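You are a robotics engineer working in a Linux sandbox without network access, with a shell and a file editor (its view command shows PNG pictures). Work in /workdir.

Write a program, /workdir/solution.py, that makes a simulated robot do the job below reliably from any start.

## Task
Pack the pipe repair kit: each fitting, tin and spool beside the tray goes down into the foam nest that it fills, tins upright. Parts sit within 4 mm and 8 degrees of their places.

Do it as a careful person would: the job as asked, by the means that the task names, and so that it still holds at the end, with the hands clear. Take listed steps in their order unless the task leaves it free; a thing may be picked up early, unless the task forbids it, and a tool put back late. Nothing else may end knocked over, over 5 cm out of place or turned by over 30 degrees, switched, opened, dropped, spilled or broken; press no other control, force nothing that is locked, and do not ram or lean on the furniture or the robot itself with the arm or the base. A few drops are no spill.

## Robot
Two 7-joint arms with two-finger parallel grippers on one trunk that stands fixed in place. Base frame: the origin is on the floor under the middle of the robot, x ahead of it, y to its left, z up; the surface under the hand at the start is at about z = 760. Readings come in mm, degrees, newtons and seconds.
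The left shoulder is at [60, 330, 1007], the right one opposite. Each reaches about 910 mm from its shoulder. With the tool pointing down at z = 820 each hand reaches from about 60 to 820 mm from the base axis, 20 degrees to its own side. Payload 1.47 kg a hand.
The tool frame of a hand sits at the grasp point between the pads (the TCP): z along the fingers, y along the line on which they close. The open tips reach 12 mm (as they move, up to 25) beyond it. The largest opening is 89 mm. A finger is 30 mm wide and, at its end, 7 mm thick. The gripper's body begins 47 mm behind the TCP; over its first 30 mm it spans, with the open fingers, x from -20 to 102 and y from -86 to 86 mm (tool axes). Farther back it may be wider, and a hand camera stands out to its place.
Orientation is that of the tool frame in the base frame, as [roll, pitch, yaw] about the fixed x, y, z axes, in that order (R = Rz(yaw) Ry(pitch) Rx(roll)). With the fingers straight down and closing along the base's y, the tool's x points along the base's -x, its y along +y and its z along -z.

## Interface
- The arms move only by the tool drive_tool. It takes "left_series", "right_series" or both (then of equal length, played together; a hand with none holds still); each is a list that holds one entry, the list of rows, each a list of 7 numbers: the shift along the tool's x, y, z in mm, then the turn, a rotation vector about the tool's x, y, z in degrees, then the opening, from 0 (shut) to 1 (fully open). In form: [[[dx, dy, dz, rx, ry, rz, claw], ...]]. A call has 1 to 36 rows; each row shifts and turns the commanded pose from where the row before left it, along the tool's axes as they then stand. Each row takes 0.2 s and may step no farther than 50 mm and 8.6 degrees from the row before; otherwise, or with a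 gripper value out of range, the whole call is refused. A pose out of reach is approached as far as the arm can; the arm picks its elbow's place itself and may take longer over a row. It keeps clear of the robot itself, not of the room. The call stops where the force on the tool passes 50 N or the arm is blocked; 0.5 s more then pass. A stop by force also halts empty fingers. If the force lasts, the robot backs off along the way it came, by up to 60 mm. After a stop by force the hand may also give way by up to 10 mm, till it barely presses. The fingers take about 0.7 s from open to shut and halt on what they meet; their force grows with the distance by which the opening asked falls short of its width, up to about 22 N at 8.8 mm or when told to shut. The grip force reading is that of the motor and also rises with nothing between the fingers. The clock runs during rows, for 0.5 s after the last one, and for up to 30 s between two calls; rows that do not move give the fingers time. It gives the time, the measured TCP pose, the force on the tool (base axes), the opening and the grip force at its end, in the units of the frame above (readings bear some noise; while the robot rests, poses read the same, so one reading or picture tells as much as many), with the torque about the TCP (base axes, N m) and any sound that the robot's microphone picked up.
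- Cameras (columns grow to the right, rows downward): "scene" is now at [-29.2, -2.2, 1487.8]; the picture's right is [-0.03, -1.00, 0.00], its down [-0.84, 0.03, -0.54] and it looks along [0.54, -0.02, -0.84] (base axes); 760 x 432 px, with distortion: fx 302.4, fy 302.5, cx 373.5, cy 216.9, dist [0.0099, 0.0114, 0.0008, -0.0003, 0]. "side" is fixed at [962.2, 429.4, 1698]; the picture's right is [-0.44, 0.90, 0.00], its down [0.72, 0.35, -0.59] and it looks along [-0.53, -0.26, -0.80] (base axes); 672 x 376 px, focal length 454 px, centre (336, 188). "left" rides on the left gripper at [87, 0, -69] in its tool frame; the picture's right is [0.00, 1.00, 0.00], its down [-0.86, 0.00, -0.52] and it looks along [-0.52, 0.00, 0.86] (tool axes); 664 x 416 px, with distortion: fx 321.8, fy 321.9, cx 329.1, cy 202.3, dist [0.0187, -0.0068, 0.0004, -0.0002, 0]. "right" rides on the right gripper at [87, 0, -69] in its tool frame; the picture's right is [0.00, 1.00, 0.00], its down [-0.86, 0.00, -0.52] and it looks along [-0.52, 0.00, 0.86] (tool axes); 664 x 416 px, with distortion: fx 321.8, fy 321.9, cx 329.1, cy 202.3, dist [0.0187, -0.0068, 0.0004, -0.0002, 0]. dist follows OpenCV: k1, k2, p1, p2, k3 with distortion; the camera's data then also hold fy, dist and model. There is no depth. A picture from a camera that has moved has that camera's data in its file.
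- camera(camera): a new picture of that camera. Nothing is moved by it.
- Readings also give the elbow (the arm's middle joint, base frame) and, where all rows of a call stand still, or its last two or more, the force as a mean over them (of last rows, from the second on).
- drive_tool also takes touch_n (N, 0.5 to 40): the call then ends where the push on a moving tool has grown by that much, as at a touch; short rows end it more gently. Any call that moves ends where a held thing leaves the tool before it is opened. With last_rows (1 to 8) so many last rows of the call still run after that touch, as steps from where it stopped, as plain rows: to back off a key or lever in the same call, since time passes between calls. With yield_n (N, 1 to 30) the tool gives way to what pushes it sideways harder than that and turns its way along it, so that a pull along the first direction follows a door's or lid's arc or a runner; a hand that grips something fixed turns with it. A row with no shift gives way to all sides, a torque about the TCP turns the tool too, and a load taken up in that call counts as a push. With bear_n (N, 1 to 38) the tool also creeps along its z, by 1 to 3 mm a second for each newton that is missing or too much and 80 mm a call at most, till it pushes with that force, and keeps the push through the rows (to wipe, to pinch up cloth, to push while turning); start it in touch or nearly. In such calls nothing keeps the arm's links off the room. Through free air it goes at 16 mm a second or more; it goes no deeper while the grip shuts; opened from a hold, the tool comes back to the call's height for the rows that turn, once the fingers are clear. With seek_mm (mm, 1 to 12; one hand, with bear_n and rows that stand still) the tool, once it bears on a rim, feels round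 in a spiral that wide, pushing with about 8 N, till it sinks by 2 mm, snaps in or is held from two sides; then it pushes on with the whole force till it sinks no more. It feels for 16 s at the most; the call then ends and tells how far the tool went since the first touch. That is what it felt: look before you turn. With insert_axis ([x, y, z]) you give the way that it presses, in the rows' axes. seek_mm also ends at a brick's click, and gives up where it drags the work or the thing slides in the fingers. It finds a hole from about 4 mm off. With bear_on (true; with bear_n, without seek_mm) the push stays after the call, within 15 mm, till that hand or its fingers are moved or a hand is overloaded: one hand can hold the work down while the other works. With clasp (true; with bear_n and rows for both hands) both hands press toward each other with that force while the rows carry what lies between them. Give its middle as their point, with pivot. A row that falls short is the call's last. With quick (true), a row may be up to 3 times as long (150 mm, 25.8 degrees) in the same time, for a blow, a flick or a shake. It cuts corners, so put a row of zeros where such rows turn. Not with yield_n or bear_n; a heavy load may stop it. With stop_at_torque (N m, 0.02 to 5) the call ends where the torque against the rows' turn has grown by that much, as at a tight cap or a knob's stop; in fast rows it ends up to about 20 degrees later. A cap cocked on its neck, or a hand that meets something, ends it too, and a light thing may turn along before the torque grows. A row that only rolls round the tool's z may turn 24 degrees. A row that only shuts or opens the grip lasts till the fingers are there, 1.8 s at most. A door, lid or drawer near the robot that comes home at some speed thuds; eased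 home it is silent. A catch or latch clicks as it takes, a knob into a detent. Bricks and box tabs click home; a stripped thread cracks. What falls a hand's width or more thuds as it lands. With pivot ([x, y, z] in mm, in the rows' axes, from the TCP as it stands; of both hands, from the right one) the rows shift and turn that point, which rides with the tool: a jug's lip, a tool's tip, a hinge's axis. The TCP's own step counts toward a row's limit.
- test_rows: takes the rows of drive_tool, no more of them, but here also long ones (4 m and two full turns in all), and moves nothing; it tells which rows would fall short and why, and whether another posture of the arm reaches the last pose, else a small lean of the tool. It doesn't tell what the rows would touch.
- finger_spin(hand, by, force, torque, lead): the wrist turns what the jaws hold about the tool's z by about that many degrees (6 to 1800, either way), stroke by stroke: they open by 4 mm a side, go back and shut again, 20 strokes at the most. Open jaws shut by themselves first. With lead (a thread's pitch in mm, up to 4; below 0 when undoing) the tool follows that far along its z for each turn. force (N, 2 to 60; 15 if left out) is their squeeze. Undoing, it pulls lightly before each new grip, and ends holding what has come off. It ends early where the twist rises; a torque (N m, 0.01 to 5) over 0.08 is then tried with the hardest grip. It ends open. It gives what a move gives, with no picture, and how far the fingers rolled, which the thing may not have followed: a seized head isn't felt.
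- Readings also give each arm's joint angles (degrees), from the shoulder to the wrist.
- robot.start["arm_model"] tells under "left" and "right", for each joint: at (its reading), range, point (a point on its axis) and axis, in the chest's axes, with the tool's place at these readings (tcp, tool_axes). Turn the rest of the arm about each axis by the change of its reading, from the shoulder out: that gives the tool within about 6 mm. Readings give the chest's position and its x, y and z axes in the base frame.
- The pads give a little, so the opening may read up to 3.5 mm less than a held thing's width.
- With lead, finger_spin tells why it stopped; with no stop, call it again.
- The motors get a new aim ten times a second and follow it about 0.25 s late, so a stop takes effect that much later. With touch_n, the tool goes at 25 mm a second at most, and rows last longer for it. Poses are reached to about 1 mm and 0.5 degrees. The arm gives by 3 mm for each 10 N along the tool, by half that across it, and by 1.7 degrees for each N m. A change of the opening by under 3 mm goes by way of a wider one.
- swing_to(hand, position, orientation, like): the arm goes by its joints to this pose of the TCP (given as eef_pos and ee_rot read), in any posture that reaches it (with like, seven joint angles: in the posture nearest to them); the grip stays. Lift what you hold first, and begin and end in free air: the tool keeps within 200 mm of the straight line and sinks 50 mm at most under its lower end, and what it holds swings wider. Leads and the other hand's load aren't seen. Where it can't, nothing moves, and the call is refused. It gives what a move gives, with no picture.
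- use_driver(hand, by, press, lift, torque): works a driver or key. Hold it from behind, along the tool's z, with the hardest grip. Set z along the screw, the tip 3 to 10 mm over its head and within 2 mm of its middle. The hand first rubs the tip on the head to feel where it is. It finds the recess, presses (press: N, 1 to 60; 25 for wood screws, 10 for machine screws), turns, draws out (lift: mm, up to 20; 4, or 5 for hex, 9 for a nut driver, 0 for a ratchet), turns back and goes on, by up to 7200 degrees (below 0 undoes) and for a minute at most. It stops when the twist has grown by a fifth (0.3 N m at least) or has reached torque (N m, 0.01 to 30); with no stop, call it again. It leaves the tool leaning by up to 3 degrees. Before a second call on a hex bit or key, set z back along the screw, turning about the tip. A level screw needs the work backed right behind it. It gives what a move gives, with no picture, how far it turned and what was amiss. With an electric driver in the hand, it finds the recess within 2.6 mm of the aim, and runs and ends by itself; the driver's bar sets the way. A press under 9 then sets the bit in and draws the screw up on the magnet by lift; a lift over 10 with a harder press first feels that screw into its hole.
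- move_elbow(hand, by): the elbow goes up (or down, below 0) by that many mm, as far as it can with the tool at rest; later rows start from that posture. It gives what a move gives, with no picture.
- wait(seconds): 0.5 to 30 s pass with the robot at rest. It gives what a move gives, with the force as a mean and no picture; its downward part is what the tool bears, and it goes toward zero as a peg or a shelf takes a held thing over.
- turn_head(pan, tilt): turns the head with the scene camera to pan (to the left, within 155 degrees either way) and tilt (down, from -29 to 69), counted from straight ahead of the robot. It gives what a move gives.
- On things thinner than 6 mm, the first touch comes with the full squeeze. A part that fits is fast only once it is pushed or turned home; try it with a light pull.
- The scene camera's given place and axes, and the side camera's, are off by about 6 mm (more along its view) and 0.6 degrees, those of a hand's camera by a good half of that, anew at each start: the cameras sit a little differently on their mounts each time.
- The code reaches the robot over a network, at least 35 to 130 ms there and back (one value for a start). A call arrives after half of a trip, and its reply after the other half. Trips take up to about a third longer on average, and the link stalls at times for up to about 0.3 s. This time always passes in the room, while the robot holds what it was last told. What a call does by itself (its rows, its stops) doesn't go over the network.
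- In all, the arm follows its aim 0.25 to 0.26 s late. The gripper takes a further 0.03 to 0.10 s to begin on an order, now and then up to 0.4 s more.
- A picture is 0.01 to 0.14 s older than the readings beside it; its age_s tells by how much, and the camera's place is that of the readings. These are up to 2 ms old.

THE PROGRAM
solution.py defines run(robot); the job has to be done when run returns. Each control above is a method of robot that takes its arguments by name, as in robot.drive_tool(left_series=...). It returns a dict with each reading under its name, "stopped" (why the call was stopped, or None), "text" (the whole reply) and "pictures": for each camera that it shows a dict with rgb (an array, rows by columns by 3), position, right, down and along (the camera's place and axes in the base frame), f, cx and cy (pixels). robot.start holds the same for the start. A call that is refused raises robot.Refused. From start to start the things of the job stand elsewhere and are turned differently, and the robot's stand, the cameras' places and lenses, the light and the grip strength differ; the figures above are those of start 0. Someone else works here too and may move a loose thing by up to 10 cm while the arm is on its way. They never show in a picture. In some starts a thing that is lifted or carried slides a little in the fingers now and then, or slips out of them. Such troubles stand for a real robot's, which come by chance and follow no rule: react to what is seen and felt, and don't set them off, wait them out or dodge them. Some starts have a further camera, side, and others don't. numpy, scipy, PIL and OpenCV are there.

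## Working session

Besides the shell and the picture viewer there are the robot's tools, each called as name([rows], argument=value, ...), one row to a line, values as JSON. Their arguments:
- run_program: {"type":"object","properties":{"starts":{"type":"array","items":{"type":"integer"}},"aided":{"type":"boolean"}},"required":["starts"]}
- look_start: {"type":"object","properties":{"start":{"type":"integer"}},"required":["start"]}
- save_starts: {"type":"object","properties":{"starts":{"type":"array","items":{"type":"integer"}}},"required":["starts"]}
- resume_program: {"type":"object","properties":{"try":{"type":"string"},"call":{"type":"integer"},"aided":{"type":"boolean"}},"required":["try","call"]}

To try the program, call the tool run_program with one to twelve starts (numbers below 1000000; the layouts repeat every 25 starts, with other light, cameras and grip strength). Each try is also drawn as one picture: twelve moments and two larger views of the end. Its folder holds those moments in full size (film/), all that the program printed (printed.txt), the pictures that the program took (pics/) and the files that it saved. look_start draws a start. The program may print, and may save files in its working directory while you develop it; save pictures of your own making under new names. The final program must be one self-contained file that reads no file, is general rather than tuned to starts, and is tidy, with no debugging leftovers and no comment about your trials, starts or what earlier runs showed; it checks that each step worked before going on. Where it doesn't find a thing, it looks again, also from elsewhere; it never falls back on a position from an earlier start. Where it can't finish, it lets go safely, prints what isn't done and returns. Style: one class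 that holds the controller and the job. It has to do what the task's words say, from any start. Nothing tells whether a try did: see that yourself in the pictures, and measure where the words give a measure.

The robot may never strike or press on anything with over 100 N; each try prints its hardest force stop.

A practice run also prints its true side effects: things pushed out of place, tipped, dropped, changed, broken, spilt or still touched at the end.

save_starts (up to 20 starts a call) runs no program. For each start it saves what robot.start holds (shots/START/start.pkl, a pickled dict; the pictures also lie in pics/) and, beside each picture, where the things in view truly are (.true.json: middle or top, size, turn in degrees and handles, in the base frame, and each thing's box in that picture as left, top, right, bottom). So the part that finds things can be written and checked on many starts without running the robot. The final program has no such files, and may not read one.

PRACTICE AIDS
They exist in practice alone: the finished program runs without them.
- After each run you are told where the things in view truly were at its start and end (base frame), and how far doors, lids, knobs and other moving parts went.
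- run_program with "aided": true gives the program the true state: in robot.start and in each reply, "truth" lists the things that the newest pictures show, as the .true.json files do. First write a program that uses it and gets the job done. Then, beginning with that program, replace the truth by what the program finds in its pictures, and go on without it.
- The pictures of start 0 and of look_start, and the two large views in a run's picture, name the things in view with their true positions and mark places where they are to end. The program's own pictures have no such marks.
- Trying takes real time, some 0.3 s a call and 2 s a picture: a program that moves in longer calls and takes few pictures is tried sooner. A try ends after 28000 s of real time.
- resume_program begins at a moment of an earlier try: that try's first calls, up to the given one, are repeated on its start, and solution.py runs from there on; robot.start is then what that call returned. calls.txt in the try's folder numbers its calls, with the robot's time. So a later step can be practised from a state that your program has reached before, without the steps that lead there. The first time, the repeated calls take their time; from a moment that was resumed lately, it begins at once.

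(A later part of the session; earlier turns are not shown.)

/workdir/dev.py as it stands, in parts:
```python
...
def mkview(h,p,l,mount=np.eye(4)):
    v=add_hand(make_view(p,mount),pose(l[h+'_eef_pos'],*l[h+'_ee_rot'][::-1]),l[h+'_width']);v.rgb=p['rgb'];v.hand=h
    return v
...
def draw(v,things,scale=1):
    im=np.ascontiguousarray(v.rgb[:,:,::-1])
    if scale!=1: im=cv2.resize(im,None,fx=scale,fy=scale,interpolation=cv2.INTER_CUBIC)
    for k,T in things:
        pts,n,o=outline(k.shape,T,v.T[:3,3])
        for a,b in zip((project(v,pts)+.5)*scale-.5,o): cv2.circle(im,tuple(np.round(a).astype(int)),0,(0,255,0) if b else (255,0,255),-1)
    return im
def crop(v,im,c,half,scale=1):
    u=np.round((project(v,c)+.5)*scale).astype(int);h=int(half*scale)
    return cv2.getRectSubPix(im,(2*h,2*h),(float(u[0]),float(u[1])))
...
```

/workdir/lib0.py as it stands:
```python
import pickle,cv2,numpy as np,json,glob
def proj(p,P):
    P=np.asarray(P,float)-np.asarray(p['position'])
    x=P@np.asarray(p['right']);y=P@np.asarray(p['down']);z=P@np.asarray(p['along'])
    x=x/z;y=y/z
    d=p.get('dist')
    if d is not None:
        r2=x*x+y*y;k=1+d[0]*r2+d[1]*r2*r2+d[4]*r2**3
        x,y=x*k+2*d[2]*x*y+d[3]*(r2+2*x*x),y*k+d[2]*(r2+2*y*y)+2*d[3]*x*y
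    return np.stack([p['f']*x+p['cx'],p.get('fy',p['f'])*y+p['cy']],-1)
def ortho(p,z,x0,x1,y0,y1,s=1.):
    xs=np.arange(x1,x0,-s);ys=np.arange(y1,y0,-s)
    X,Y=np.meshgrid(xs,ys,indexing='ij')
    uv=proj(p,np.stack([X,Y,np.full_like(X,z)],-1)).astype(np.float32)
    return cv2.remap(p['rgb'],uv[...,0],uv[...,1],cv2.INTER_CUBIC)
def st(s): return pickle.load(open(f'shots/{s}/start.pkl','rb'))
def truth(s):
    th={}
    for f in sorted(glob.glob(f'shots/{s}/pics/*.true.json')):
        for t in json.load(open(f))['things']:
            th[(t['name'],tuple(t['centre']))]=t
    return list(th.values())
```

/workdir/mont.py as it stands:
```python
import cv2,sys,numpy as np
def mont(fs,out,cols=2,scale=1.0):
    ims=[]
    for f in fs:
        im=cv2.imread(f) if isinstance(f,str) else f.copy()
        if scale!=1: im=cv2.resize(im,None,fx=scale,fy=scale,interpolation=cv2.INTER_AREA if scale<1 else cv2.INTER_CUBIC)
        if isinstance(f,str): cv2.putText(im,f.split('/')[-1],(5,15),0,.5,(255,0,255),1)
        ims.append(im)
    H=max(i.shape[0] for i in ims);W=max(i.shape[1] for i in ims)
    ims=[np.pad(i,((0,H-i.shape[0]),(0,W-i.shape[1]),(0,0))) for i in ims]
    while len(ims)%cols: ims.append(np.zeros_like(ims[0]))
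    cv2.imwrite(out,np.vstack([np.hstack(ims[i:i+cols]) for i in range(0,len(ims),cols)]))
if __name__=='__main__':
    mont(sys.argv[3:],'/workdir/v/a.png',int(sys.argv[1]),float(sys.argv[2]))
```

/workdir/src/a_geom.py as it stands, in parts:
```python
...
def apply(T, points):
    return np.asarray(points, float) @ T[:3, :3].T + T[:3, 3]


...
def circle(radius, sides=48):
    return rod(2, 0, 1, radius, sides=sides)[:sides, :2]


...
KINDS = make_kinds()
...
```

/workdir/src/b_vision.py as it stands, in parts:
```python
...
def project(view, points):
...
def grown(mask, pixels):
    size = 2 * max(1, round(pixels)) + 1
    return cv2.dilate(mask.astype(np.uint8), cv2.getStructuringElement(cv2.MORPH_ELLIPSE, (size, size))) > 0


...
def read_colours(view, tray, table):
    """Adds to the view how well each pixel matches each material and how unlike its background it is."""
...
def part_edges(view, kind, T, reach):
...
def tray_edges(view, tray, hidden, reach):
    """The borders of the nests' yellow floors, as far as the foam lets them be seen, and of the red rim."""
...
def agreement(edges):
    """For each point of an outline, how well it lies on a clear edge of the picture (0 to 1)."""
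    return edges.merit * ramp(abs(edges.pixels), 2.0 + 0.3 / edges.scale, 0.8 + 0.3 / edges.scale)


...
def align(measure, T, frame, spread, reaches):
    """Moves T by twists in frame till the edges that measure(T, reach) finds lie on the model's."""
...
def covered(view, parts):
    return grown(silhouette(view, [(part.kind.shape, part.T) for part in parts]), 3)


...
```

```bash
cd /workdir; cat $(ls -d runs/* | tail -1)/notes.txt | cut -c1-330
```

```text
 30 PLAN right cap 1 [241.0 35.9 773.3] 42.00
 33 look q0.85 s1.00 [0.7 -1.4 -0.0 -0.0 0.0 6.4]
 37 grip q0.72 s0.99 [-2.1 0.0 0.0 0.0 0.0 -11.7] 27.30
 40 held q0.51 s0.98 [-0.1 0.2 -0.1 -0.0 -0.1 -0.0] [0.8 -0.1 -0.4] 0.56
 40 loose q0.51 s0.98 [-0.0 0.2 -0.1 -0.0 -1.0 -0.0]
 43 down [-0.3 -0.1 19.2] [0.7 2.0 12.7] [0.3 0.2 0.1]
 45 held q0.37 s0.99 [0.4 -0.2 0.0 0.0 -0.1 0.0] [0.8 -0.2 -0.3] 0.51
 45 loose q0.37 s0.99 [0.1 -0.2 0.3 -0.0 -0.8 0.0]
 48 down [-0.2 0.0 19.5] [-1.0 -1.3 12.3] [-0.3 -0.2 -0.8]
 49 seek [5.9 -5.5 4.8] clock: 97.8
left_eef_pos: [299.9, 520.3, 1000.0]
left_ee_rot: [-179.9, -0.1, 99.8]
left_ft_force: [0.1, -0.9, 0.0]
left_mean force: [-0.03, 0.03, -0.09]
left_moment: [0.02, -0.01, 0.03]
left_width: 0.1
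left_finger_force: 17.6
left_joint angles: [-37.5, -33.8, -0.6, 141.9, -0.5, 71.9, 62.0]
left_elbo
 52 seated q0.20 s0.78 [-0.1 -0.1 0.0 0.0 -0.0 -0.0]
 52 PLAN right spool 4 [339.1 -420.3 771.5] 101.10
 55 look q0.72 s1.00 [0.3 0.7 -0.0 -0.0 0.0 -4.0]
 59 grip q0.59 s0.97 [-0.9 2.3 0.0 -0.0 -0.0 0.6] 57.30
 62 held q0.76 s0.97 [-0.1 0.3 0.8 -0.0 0.7 -0.0] [4.2 -3.7 0.7] 0.52
 62 loose q0.76 s0.97 [-0.3 0.2 0.9 -0.0 1.2 -0.0]
 65 down [0.4 0.4 19.2] [-0.3 0.6 6.2] [-0.7 0.1 0.8]
 68 seated q0.86 s0.82 [0.2 0.7 0.1 0.0 0.3 0.0]
 68 PLAN right cap 0 [345.3 -332.7 773.3] 124.00
 71 look q0.84 s1.00 [1.0 -1.1 -0.0 -0.0 -0.0 -0.0]
 75 grip q0.76 s0.85 [0.9 -1.1 -0.0 0.0 -0.0 -10.5] 26.60
 79 held q-0.05 s0.85 [-0.6 -0.0 -0.0 0.0 0.0 0.0] [5.5 -3.8 0.2] 0.49
 79 loose q-0.01 s0.88 [-0.2 -0.2 -1.7 -0.0 -3.3 -0.0]
 83 down [0.1 0.1 18.3] [0.9 0.3 15.8] [-0.4 -0.2 -0.2]
 85 held q0.03 s0.85 [-0.2 -0.1 0.0 -0.0 0.1 0.0] [5.1 -3.6 0.3] 0.52
 85 loose q0.08 s0.85 [2.4 0.1 0.5 0.0 10.5 -0.0]
 86 down [0.4 0.3 21.1] [0.2 -0.3 15.8] [0.4 0.2 -0.6]
 87 STOP stopped in row 3 (right hand): it sank and bears again, or is held from two sides; the commanded pose is now the measured one
 87 seek [-1.4 2.5 4.1] clock: 154.2
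left_eef_pos: [300.1, 520.1, 1000.0]
left_ee_rot: [-179.9, -0.1, 99.8]
left_ft_force: [0.2, 0.1, -0.5]
left_mean force: [-0.02, -0.06, -0.05]
left_moment: [0.04, -0.01, 0.02]
left_width: 0.1
left_finger_force: 18.2
left_joint angles: [-37.5, -33.8, -0.6, 141.9, -0.5, 71.9, 62.0]
left_el
 90 seated q0.29 s0.79 [0.1 -0.4 0.0 0.1 0.0 -0.0]
 90 PLAN right plug 5 [298.3 10.6 775.5] 156.80
 93 look q0.78 s1.00 [0.7 -1.1 -0.0 0.0 0.0 -0.3]
 97 grip q0.61 s0.68 [0.9 1.0 0.0 -0.0 0.0 0.2] 24.70
101 held q0.61 s0.71 [1.8 -0.3 0.3 0.0 0.0 0.0] [1.0 -2.9 0.2] 0.57
101 loose q0.70 s0.68 [-2.9 0.3 4.2 -0.1 1.7 0.1]
104 down [-0.3 0.4 18.5] [0.5 0.1 13.3] [-0.5 0.9 0.0]
106 held q0.64 s0.68 [-0.3 0.0 0.1 -0.0 0.0 0.1] [0.9 -3.0 0.0] 0.59
106 loose q0.64 s0.69 [-0.9 0.1 0.7 -0.0 0.3 0.1]
110 down [-0.3 -0.1 19.5] [-0.4 0.4 13.4] [-0.1 -0.7 -0.6]
111 STOP stopped in row 3 (right hand): it sank and bears again, or is held from two sides; the commanded pose is now the measured one
111 seek [-4.2 -0.2 -2.4] clock: 185.3
left_eef_pos: [300.0, 520.2, 1000.0]
left_ee_rot: [-179.9, -0.1, 99.8]
left_ft_force: [0.8, -0.1, -0.6]
left_mean force: [-0.03, 0.02, -0.06]
left_moment: [0.03, -0.02, 0.02]
left_width: 0.1
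left_finger_force: 18.3
left_joint angles: [-37.5, -33.8, -0.6, 141.9, -0.5, 71.9, 62.0]
left_el
114 seated q0.65 s0.53 [-1.4 0.4 0.1 -0.0 -0.3 0.0]
114 PLAN right elbow 7 [285.6 298.4 776.7] 188.10
117 look q0.89 s1.00 [-0.1 -1.2 -0.0 0.0 -0.0 0.7]
120 grip q0.82 s0.90 [0.8 -0.1 -0.0 -0.0 0.0 0.5] 55.10
123 held q0.42 s0.90 [-0.2 -0.3 0.1 -0.0 -0.1 0.1] [-0.5 -3.1 -0.0] 0.70
123 loose q0.43 s0.91 [-0.6 -0.4 0.6 -0.1 -0.1 0.3]
127 down [-0.1 0.8 18.8] [0.3 -0.3 4.2] [-0.3 -1.3 0.1]
130 seated q0.90 s0.77 [0.1 -0.8 -0.0 0.2 -0.1 0.3]
130 PLAN right cross 11 [627.9 -240.6 776.7] 207.50
133 look q0.92 s1.00 [1.1 0.7 -0.0 -0.0 -0.0 -0.5]
137 grip q0.68 s0.95 [0.9 -1.8 -0.0 -0.0 0.0 -0.2] 76.10
140 held q0.53 s0.95 [-1.9 0.3 1.1 0.0 0.4 -0.2] [-0.6 -1.8 0.1] 0.63
140 loose q0.53 s1.00 [-2.3 0.3 1.6 0.1 0.4 -0.3]
143 down [-0.1 0.1 19.2] [-0.7 1.0 14.4] [0.7 -1.0 -0.4]
145 held q0.61 s1.00 [-0.2 0.1 0.2 0.1 0.0 -0.1] [-0.5 -1.7 0.2] 0.58
145 loose q0.61 s1.00 [-0.4 0.1 0.3 0.1 -0.1 -0.1]
149 down [0.0 -1.0 19.2] [-1.1 0.3 3.3] [-1.0 -0.7 1.5]
152 seated q0.89 s0.76 [-1.1 -0.3 0.0 -0.1 -0.3 -0.5]
152 PLAN right tee 9 [312.8 -194.7 776.7] 235.70
155 look q0.92 s1.00 [0.4 -0.4 -0.0 0.0 -0.0 -0.4]
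158 grip q0.72 s0.94 [-1.0 1.6 -0.0 -0.0 -0.0 -0.6] 54.70
162 held q0.71 s0.94 [-0.8 0.9 0.7 -0.1 0.0 -0.6] [0.1 -3.3 0.1] 0.86
162 loose q0.75 s0.94 [-1.3 1.1 1.6 0.1 0.6 -0.7]
166 down [-0.4 0.1 18.7] [1.0 -0.5 4.0] [-0.8 -0.3 0.3]
169 seated q0.97 s0.77 [-1.7 -0.6 0.0 -0.0 0.1 0.1]
169 PLAN left spool 3 [488.1 485.8 771.5] 260.00
173 look q0.68 s1.00 [-0.4 -0.2 -0.0 0.0 -0.0 -8.8]
177 grip q0.87 s0.98 [-0.8 -3.2 0.0 0.0 0.0 -0.3] 57.60
180 held q0.60 s0.96 [0.2 0.2 0.0 0.0 0.2 -0.1] [-1.2 -2.8 0.0] 0.79
180 loose q0.59 s0.96 [0.8 0.1 -1.0 -0.1 1.6 -0.0]
184 down [-0.4 0.1 18.9] [0.1 -0.2 6.8] [-0.7 -0.3 0.1]
187 seated q0.86 s0.82 [1.1 1.3 -0.2 -0.0 -0.0 -0.0]
187 PLAN left plug 6 [336.3 411.9 775.5] 286.70
190 look q0.87 s1.00 [0.3 -0.8 -0.0 0.0 0.0 -0.9]
193 grip q0.82 s0.84 [0.9 0.1 -0.0 -0.0 -0.0 6.8] 27.90
196 held q0.71 s0.86 [-0.9 -0.3 -0.1 -0.0 -0.1 -0.0] [-1.4 -3.8 -0.1] 0.45
196 loose q0.73 s0.86 [-0.4 -0.3 -0.3 0.0 -1.7 -0.0]
200 down [0.6 0.8 19.2] [-0.2 0.5 15.3] [1.5 0.2 0.5]
202 held q0.72 s0.85 [0.1 0.2 0.1 -0.0 -0.0 -0.1] [-1.0 -3.2 -0.0] 0.50
202 loose q0.73 s0.87 [-1.3 0.1 1.1 -0.1 0.8 0.0]
206 down [-0.8 -0.4 18.2] [-0.2 -0.1 15.3] [-0.9 0.8 0.2]
207 STOP stopped in row 3 (left hand): it sank and bears again, or is held from two sides; the commanded pose is now the measured one
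207 seek [1.2 0.1 1.0] clock: 319.8
left_eef_pos: [369.9, -29.4, 808.8]
left_ee_rot: [-179.6, -0.5, 53.9]
left_ft_force: [1.3, 1.2, 1.6]
left_mean force: [-0.88, 2.3, 5.97]
left_moment: [0.01, -0.03, -0.03]
left_width: 27.9
left_finger_force: 22.0
left_joint angles: [2.2, 22.6, 48.2, 125.4, -25.6, 42.6, 121.5]
left_elbow:
210 seated q0.71 s0.57 [-0.1 0.2 -0.0 0.1 -0.1 -0.0]
210 PLAN left tee 10 [476.1 373.9 776.7] 322.30
213 look q0.95 s1.00 [0.2 -0.9 -0.0 0.0 -0.0 -0.4]
216 grip q0.61 s0.94 [-1.5 -0.5 -0.0 -0.0 0.0 -0.3] 54.70
219 held q0.55 s0.94 [-0.1 0.7 -0.1 -0.0 -0.0 0.9] [-1.0 -1.6 -0.1] 0.71
219 loose q0.76 s1.00 [-2.1 2.0 3.1 -0.1 0.6 -0.0]
223 down [-0.2 -0.1 19.0] [-0.7 -0.1 1.4] [-0.5 -0.2 0.7]
226 seated q0.91 s0.78 [-0.8 0.0 -0.2 -0.5 -0.3 0.1]
226 PLAN left cap 2 [578.4 340.8 773.3] 347.20
229 look q0.82 s1.00 [0.5 0.4 -0.0 -0.0 0.0 6.3]
233 grip q0.77 s0.91 [-1.1 0.1 -0.0 -0.0 0.0 1.5] 27.20
236 held q0.24 s0.91 [0.1 -0.0 0.2 0.0 0.1 -0.0] [1.5 -1.6 0.2] 0.38
236 loose q0.33 s0.92 [-2.6 -0.1 2.4 0.0 -1.4 0.0]
240 down [-0.1 0.1 18.5] [0.1 0.1 13.1] [-0.3 -0.9 0.3]
242 held q0.28 s0.91 [-0.1 0.2 0.0 0.0 -0.1 -0.0] [1.4 -1.5 0.1] 0.36
242 loose q0.28 s0.91 [-0.5 0.2 0.4 0.0 -0.9 -0.0]
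244 down [0.4 0.1 18.7] [1.1 0.3 13.2] [0.0 0.1 0.6]
245 STOP stopped in row 3 (left hand): it sank and bears again, or is held from two sides; the commanded pose is now the measured one
245 seek [-1.6 1.4 1.8] clock: 376.5
left_eef_pos: [390.9, -115.0, 808.1]
left_ee_rot: [179.8, -0.6, -106.3]
left_ft_force: [0.3, -0.9, 0.5]
left_mean force: [-0.89, 1.08, 5.87]
left_moment: [0.01, -0.02, -0.01]
left_width: 27.2
left_finger_force: 22.1
left_joint angles: [32.4, 29.4, 23.0, 107.5, -14.7, 45.7, -43.3]
left_e
248 seated q0.85 s0.78 [-1.8 0.5 0.0 0.0 -0.3 0.0]
248 PLAN left elbow 8 [660.2 140.7 776.7] 379.10
251 look q0.92 s1.00 [-0.1 0.9 -0.0 -0.0 -0.0 0.3]
254 grip q0.86 s0.91 [-2.7 1.6 -0.0 -0.0 -0.0 0.2] 54.50
257 held q0.43 s1.00 [0.4 -0.7 -0.0 -0.0 0.1 0.1] [0.8 -2.3 0.4] 0.93
257 loose q0.43 s1.00 [0.4 -0.8 0.0 -0.1 0.3 0.3]
261 down [0.5 -0.2 18.6] [0.4 0.7 14.8] [0.8 0.7 0.2]
263 held q0.47 s0.93 [-0.0 -0.5 0.1 -0.0 0.1 0.2] [0.4 -2.4 0.4] 0.90
263 loose q0.49 s0.93 [-0.1 -0.6 0.3 -0.1 0.2 0.4]
267 down [0.9 1.0 18.9] [1.2 -0.9 14.7] [0.3 0.4 0.7]
268 STOP stopped in row 3 (left hand): it sank and bears again, or is held from two sides; the commanded pose is now the measured one
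268 seek [-3.1 -0.3 4.3] clock: 410.4
left_eef_pos: [382.2, 33.8, 805.3]
left_ee_rot: [180.0, -0.1, 90.7]
left_ft_force: [0.6, 0.8, -0.3]
left_mean force: [-0.67, 0.54, 6.43]
left_moment: [-0.01, 0.01, -0.03]
left_width: 54.5
left_finger_force: 22.3
left_joint angles: [48.9, 9.7, -6.2, 135.0, 1.6, 35.4, 132.1]
left_elbow: [
271 seated q0.97 s0.77 [-2.4 0.8 -0.2 0.1 -0.2 0.1]
271 PLAN left coupling 15 [655.0 -41.8 787.0] 412.90
274 look q0.83 s1.00 [0.9 0.1 -0.0 -0.0 -0.0 0.8]
277 grip q0.64 s0.84 [-0.4 0.2 0.0 0.0 -0.0 5.4] 32.60
280 held q0.60 s0.84 [0.5 0.0 -0.0 0.0 0.1 0.0] [-0.1 -2.7 -0.1] 0.76
280 loose q0.59 s0.83 [-0.6 0.1 1.6 -0.1 1.2 0.0]
284 down [0.3 0.5 18.9] [0.1 0.5 18.4] [-0.6 0.8 -0.7]
286 held q0.61 s0.85 [0.1 -0.2 0.1 0.0 0.1 -0.0] [-0.1 -2.9 0.0] 0.77
286 loose q0.62 s0.86 [-1.4 -0.1 1.9 -0.1 1.3 0.0]
287 down [-0.1 -0.4 25.4] [-0.1 -0.1 19.1] [0.5 -0.5 0.9]
288 STOP stopped in row 3 (left hand): it sank and bears again, or is held from two sides; the commanded pose is now the measured one
288 seek [-2.2 0.1 4.4] clock: 440.2
left_eef_pos: [558.9, -9.2, 822.9]
left_ee_rot: [179.0, -1.1, 84.4]
left_ft_force: [0.1, 0.7, 0.1]
left_mean force: [-0.01, 1.26, 6.38]
left_moment: [0.03, 0.01, 0.01]
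left_width: 32.6
left_finger_force: 22.1
left_joint angles: [34.8, 34.3, -0.2, 93.7, -1.7, 51.7, 120.0]
left_elbow: [22
291 seated q0.89 s0.80 [-1.4 -0.7 0.1 0.1 -0.3 -0.0]
291 PLAN left coupling 13 [579.3 470.7 787.0] 442.70
294 look q0.88 s1.00 [-1.0 0.8 -0.0 -0.0 -0.0 -10.0]
298 grip q0.72 s0.85 [1.7 -4.1 0.0 -0.0 -0.0 -28.1] 33.10
301 held q0.64 s0.88 [0.4 0.6 -0.4 -0.0 -0.1 -0.2] [-0.6 -2.8 -0.0] 0.94
301 loose q0.64 s0.86 [1.3 0.5 -1.4 -0.2 -0.9 -0.1]
305 down [-0.3 0.1 19.2] [-0.1 -0.5 -1.2] [-1.0 0.2 2.7]
308 seated q0.89 s0.80 [-0.6 0.6 -0.1 -0.5 -0.4 0.0]
308 PLAN left primer tin 16 [665.2 358.0 792.5] 466.20
311 look q0.81 s1.00 [0.1 1.0 -0.0 0.0 0.0 -3.8]
315 grip q0.79 s0.97 [2.4 -2.0 0.0 0.0 0.0 6.0] 41.70
318 held q0.67 s0.92 [-1.9 -0.1 -0.2 0.1 -0.3 0.0] [-0.5 -2.2 0.0] 0.78
318 loose q0.69 s0.92 [-1.3 -0.2 -0.7 -0.1 -2.5 0.0]
320 down [0.1 -0.4 19.9] [-0.2 -2.3 4.5] [1.3 -3.7 -1.4]
323 seated q0.74 s0.84 [-0.9 -0.2 -0.1 0.2 -0.3 0.1]
323 PLAN left valve 12 [267.5 -99.6 790.0] 486.70
326 look q0.81 s1.00 [0.1 -0.3 0.0 -0.0 0.0 0.2]
329 grip q0.77 s0.92 [-0.3 -0.3 -0.0 0.0 0.0 -0.1] 42.00
333 held q0.53 s0.92 [0.5 -0.5 -0.1 -0.2 0.0 -0.2] [-0.0 0.0 -0.0] 0.28
333 loose q0.53 s0.91 [1.2 -0.6 -1.8 -0.1 -0.5 -0.0]
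334 down [-0.4 -0.1 22.0] [1.2 -0.2 12.4] [-0.2 -0.6 0.3]
336 held q0.53 s0.92 [0.3 0.2 -0.0 -0.1 -0.1 0.1] [0.2 -3.4 0.0] 1.00
336 loose q0.51 s0.92 [0.5 0.3 -0.3 -0.0 2.0 -0.3]
340 down [-0.5 -1.0 19.1] [-0.2 0.6 1.6] [-0.1 -1.0 1.3]
343 seated q0.86 s0.95 [-1.0 0.1 -0.0 -0.4 0.0 -0.0]
343 PLAN right coupling 14 [452.3 -266.4 787.0] 514.50
347 look q0.72 s1.00 [0.7 0.2 -0.0 0.0 -0.0 -34.4]
351 grip q0.60 s0.84 [0.1 -2.4 -0.0 0.0 0.0 1.5] 32.50
354 held q0.43 s0.84 [-1.4 0.2 0.1 -0.1 -0.3 -0.0] [-0.3 -2.7 0.2] 0.97
354 loose q0.45 s0.84 [-2.2 0.3 2.0 0.0 -0.8 0.1]
357 down [0.0 0.4 18.8] [0.9 -0.1 1.9] [-0.8 0.3 -0.7]
360 seated q0.71 s0.80 [0.2 0.7 0.1 -0.2 0.0 0.1]
360 PLAN right cement tin None [562.5 -367.2 796.5] 539.30
363 look q0.72 s1.00 [0.6 -0.1 -0.0 -0.0 0.0 -3.1]
367 grip q0.70 s0.98 [0.6 0.8 -0.0 -0.0 -0.0 -1.8] 50.70
370 held q0.62 s0.98 [-0.7 0.1 0.1 -0.0 -0.0 0.0] [0.0 0.0 -0.0] 0.00
370 loose q0.66 s0.99 [-0.9 0.2 0.1 0.1 -1.8 -0.0]
374 down [0.4 -0.6 3.7] [0.4 -0.4 -1.0] [0.5 1.0 -0.8]
377 seated q0.73 s1.00 [-0.5 -1.1 -0.1 0.6 -0.4 0.1]
377 PLAN left cement tin 17 [425.0 -225.0 796.5] 561.70
381 look q0.76 s1.00 [-0.2 -2.1 -0.0 0.0 0.0 -3.1]
385 grip q0.69 s1.00 [0.7 -0.1 -0.0 0.0 0.0 -6.1] 50.90
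388 held q0.49 s0.98 [-0.8 -0.0 -0.1 0.1 -0.1 0.0] [-1.0 -3.0 0.0] 0.99
388 loose q0.51 s0.98 [-0.7 -0.0 -1.7 -0.2 -2.3 0.0]
392 down [0.2 0.5 19.9] [1.1 -0.2 1.1] [0.6 -0.2 0.8]
395 seated q0.84 s0.85 [0.7 0.2 0.2 0.0 0.2 -0.5]
```

```bash
cd /workdir; cat >> dev.py <<'E'
def load(r):
    """pictures of a full run: call number -> view; and the fits noted after each"""
    if not r.startswith('/'): r=sorted(glob.glob('/workdir/runs/%s*'%r))[0]
    L=pickle.load(open(r+'/log.pkl','rb'));D={};last=None
    for e in L:
        if e[0]=='pic': last=D[e[1]]=Record(n=e[1],hand=e[2],p=e[3],l=e[4],truth=e[5],st=e[6],fits={})
        elif e[0]=='fit' and last: last.fits[e[1]]=(KINDS[e[2]],e[3],e[4])
    return D,L
def view_of(d):
    p=dict(d.p,rgb=cv2.imdecode(d.p['rgb'],1));s=d.st
    v=mkview(d.hand,p,d.l,s['mount'].get(d.hand,np.eye(4)))
    v.parts=[Record(kind=KINDS[n],T=T,nest=k) for n,T,k in s['parts']]
    if s['table'] is not None: v.wood=s['wood'][d.hand];read_colours(v,s['tray'],s['table'])
    return v
def draw_edges(v,im,e,scale=1):
    if e is None: return im
    for a,g in zip((project(v,e.points)+.5)*scale-.5,agreement(e)): cv2.circle(im,tuple(np.round(a).astype(int)),1,(0,255,0) if g>.3 else (0,0,255),-1)
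    return im
E
cat > t10.py <<'E'
from dev import *
D,L=load(sys.argv[1]);ims=[]
for n in map(int,sys.argv[3:]):
    d=D[n];v=view_of(d);im=np.ascontiguousarray(v.rgb[:,:,::-1])
    for tag,(k,T,T0) in d.fits.items():
        if tag=='loose': continue
        draw_edges(v,im,part_edges(v,k,T,3))
        if tag=='held':
            hidden=v.finger_mask|grown(covered(v,v.parts),8)
            tray=align(lambda T,r:[tray_edges(v,T,hidden,r)],v.tray,v.tray,(3,3,.3,.05,.05,.5),(8,5,3,2))
            draw_edges(v,im,tray_edges(v,tray,hidden,3))
    cv2.putText(im,str(n),(5,15),0,.6,(255,0,255),2);ims.append(im)
mont(ims,'v/a.png',int(sys.argv[2]),1)
E
python t10.py 008 2 40 79 101 123 236 333
```

```text
(no output)
```

View /workdir/v/a.png

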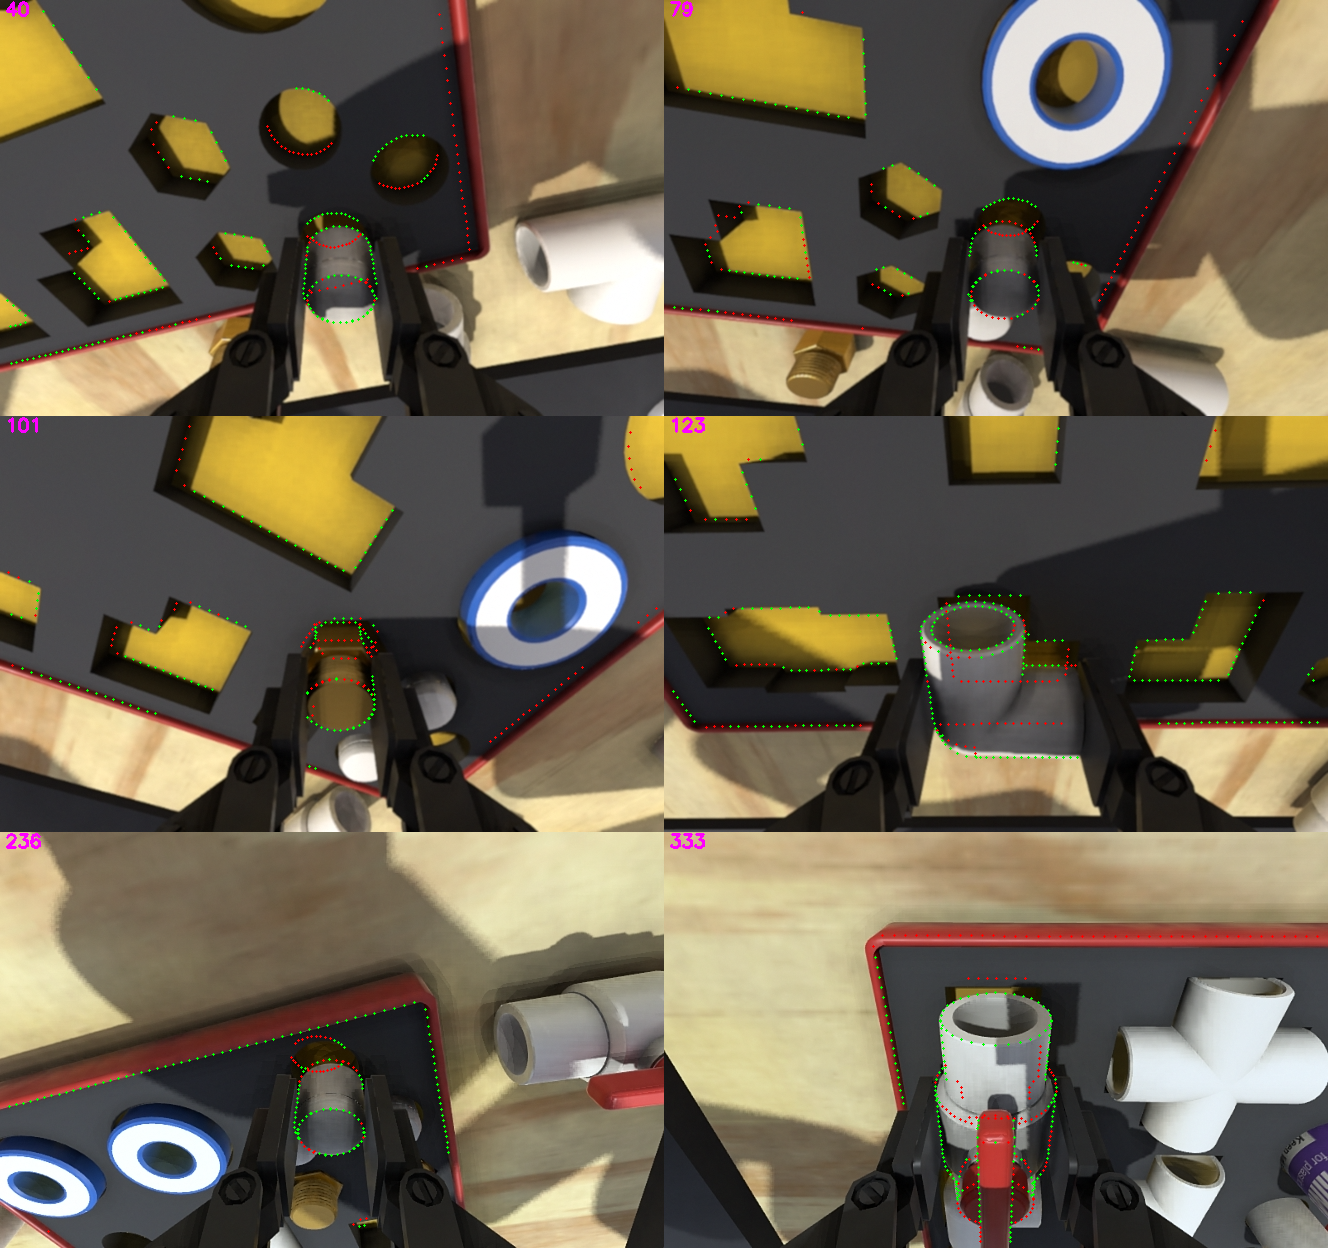

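View /workdir/runs/008_start0/film.png

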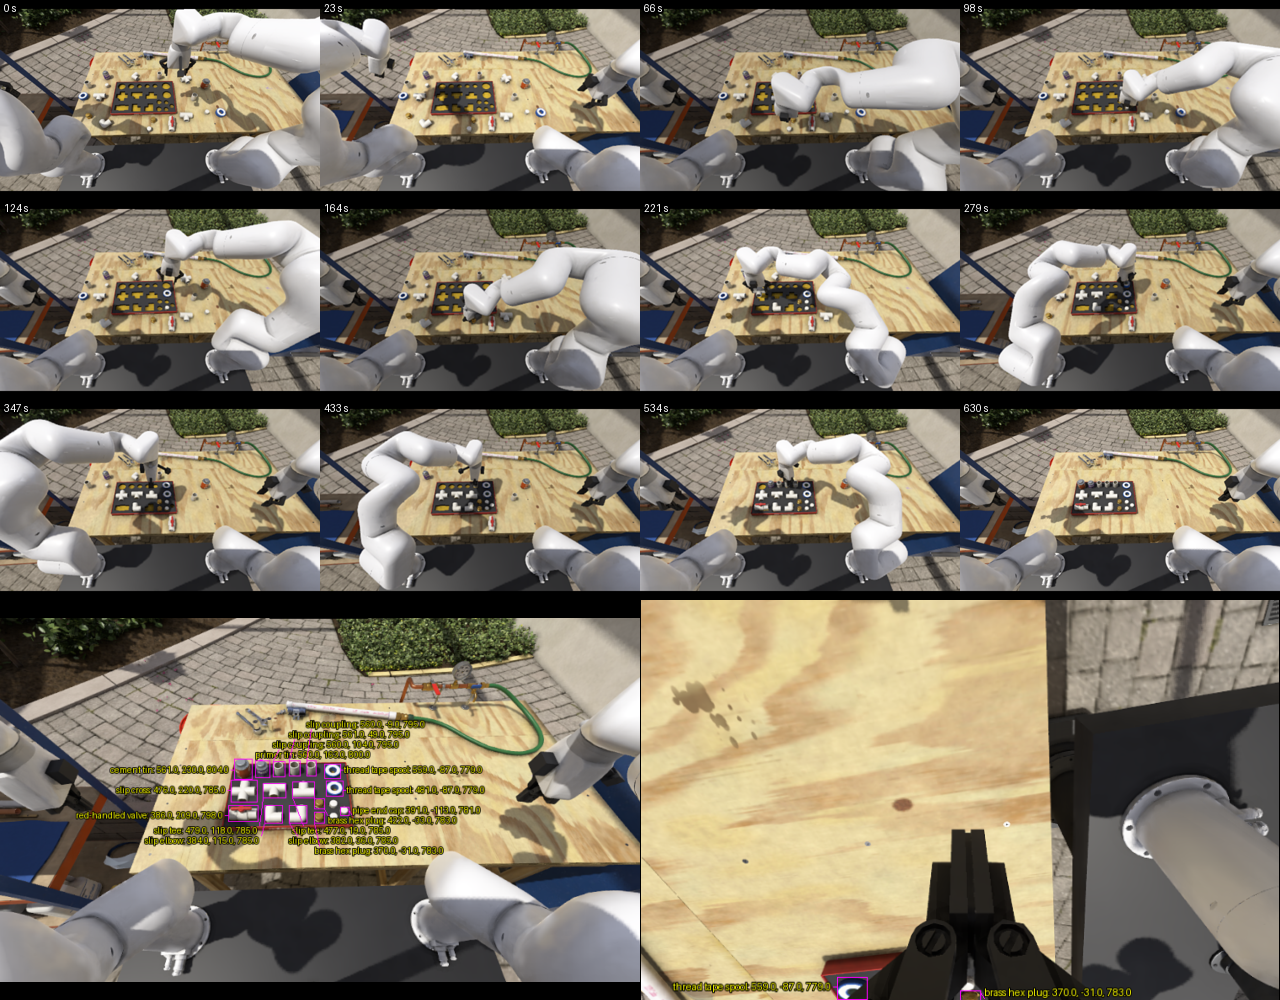

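```bash
cd /workdir; cat > t11.py <<'E'
from dev import *
D,L=load(sys.argv[1]);ims=[];half=int(sys.argv[3]);sc=int(sys.argv[4])
for n in map(int,sys.argv[5:]):
    d=D[n];v=view_of(d)
    v.rgb=np.uint8(255*(v.rgb/255.)**.6)
    for tag,(k,T,T0) in d.fits.items():
        if tag=='loose': continue
        im=crop(v,draw(v,[(k,T)],sc),apply(T,k.shape.centre),half,sc)
        cv2.putText(im,'%d %s'%(n,tag),(5,15),0,.6,(255,0,255),2);ims.append(im)
mont(ims,'v/a.png',int(sys.argv[2]),1)
E
python t11.py 008 4 65 3 33 37 40 52 71 75 79 229 233 236 97 101 193 196 277 280
```

```text
(no output)
```

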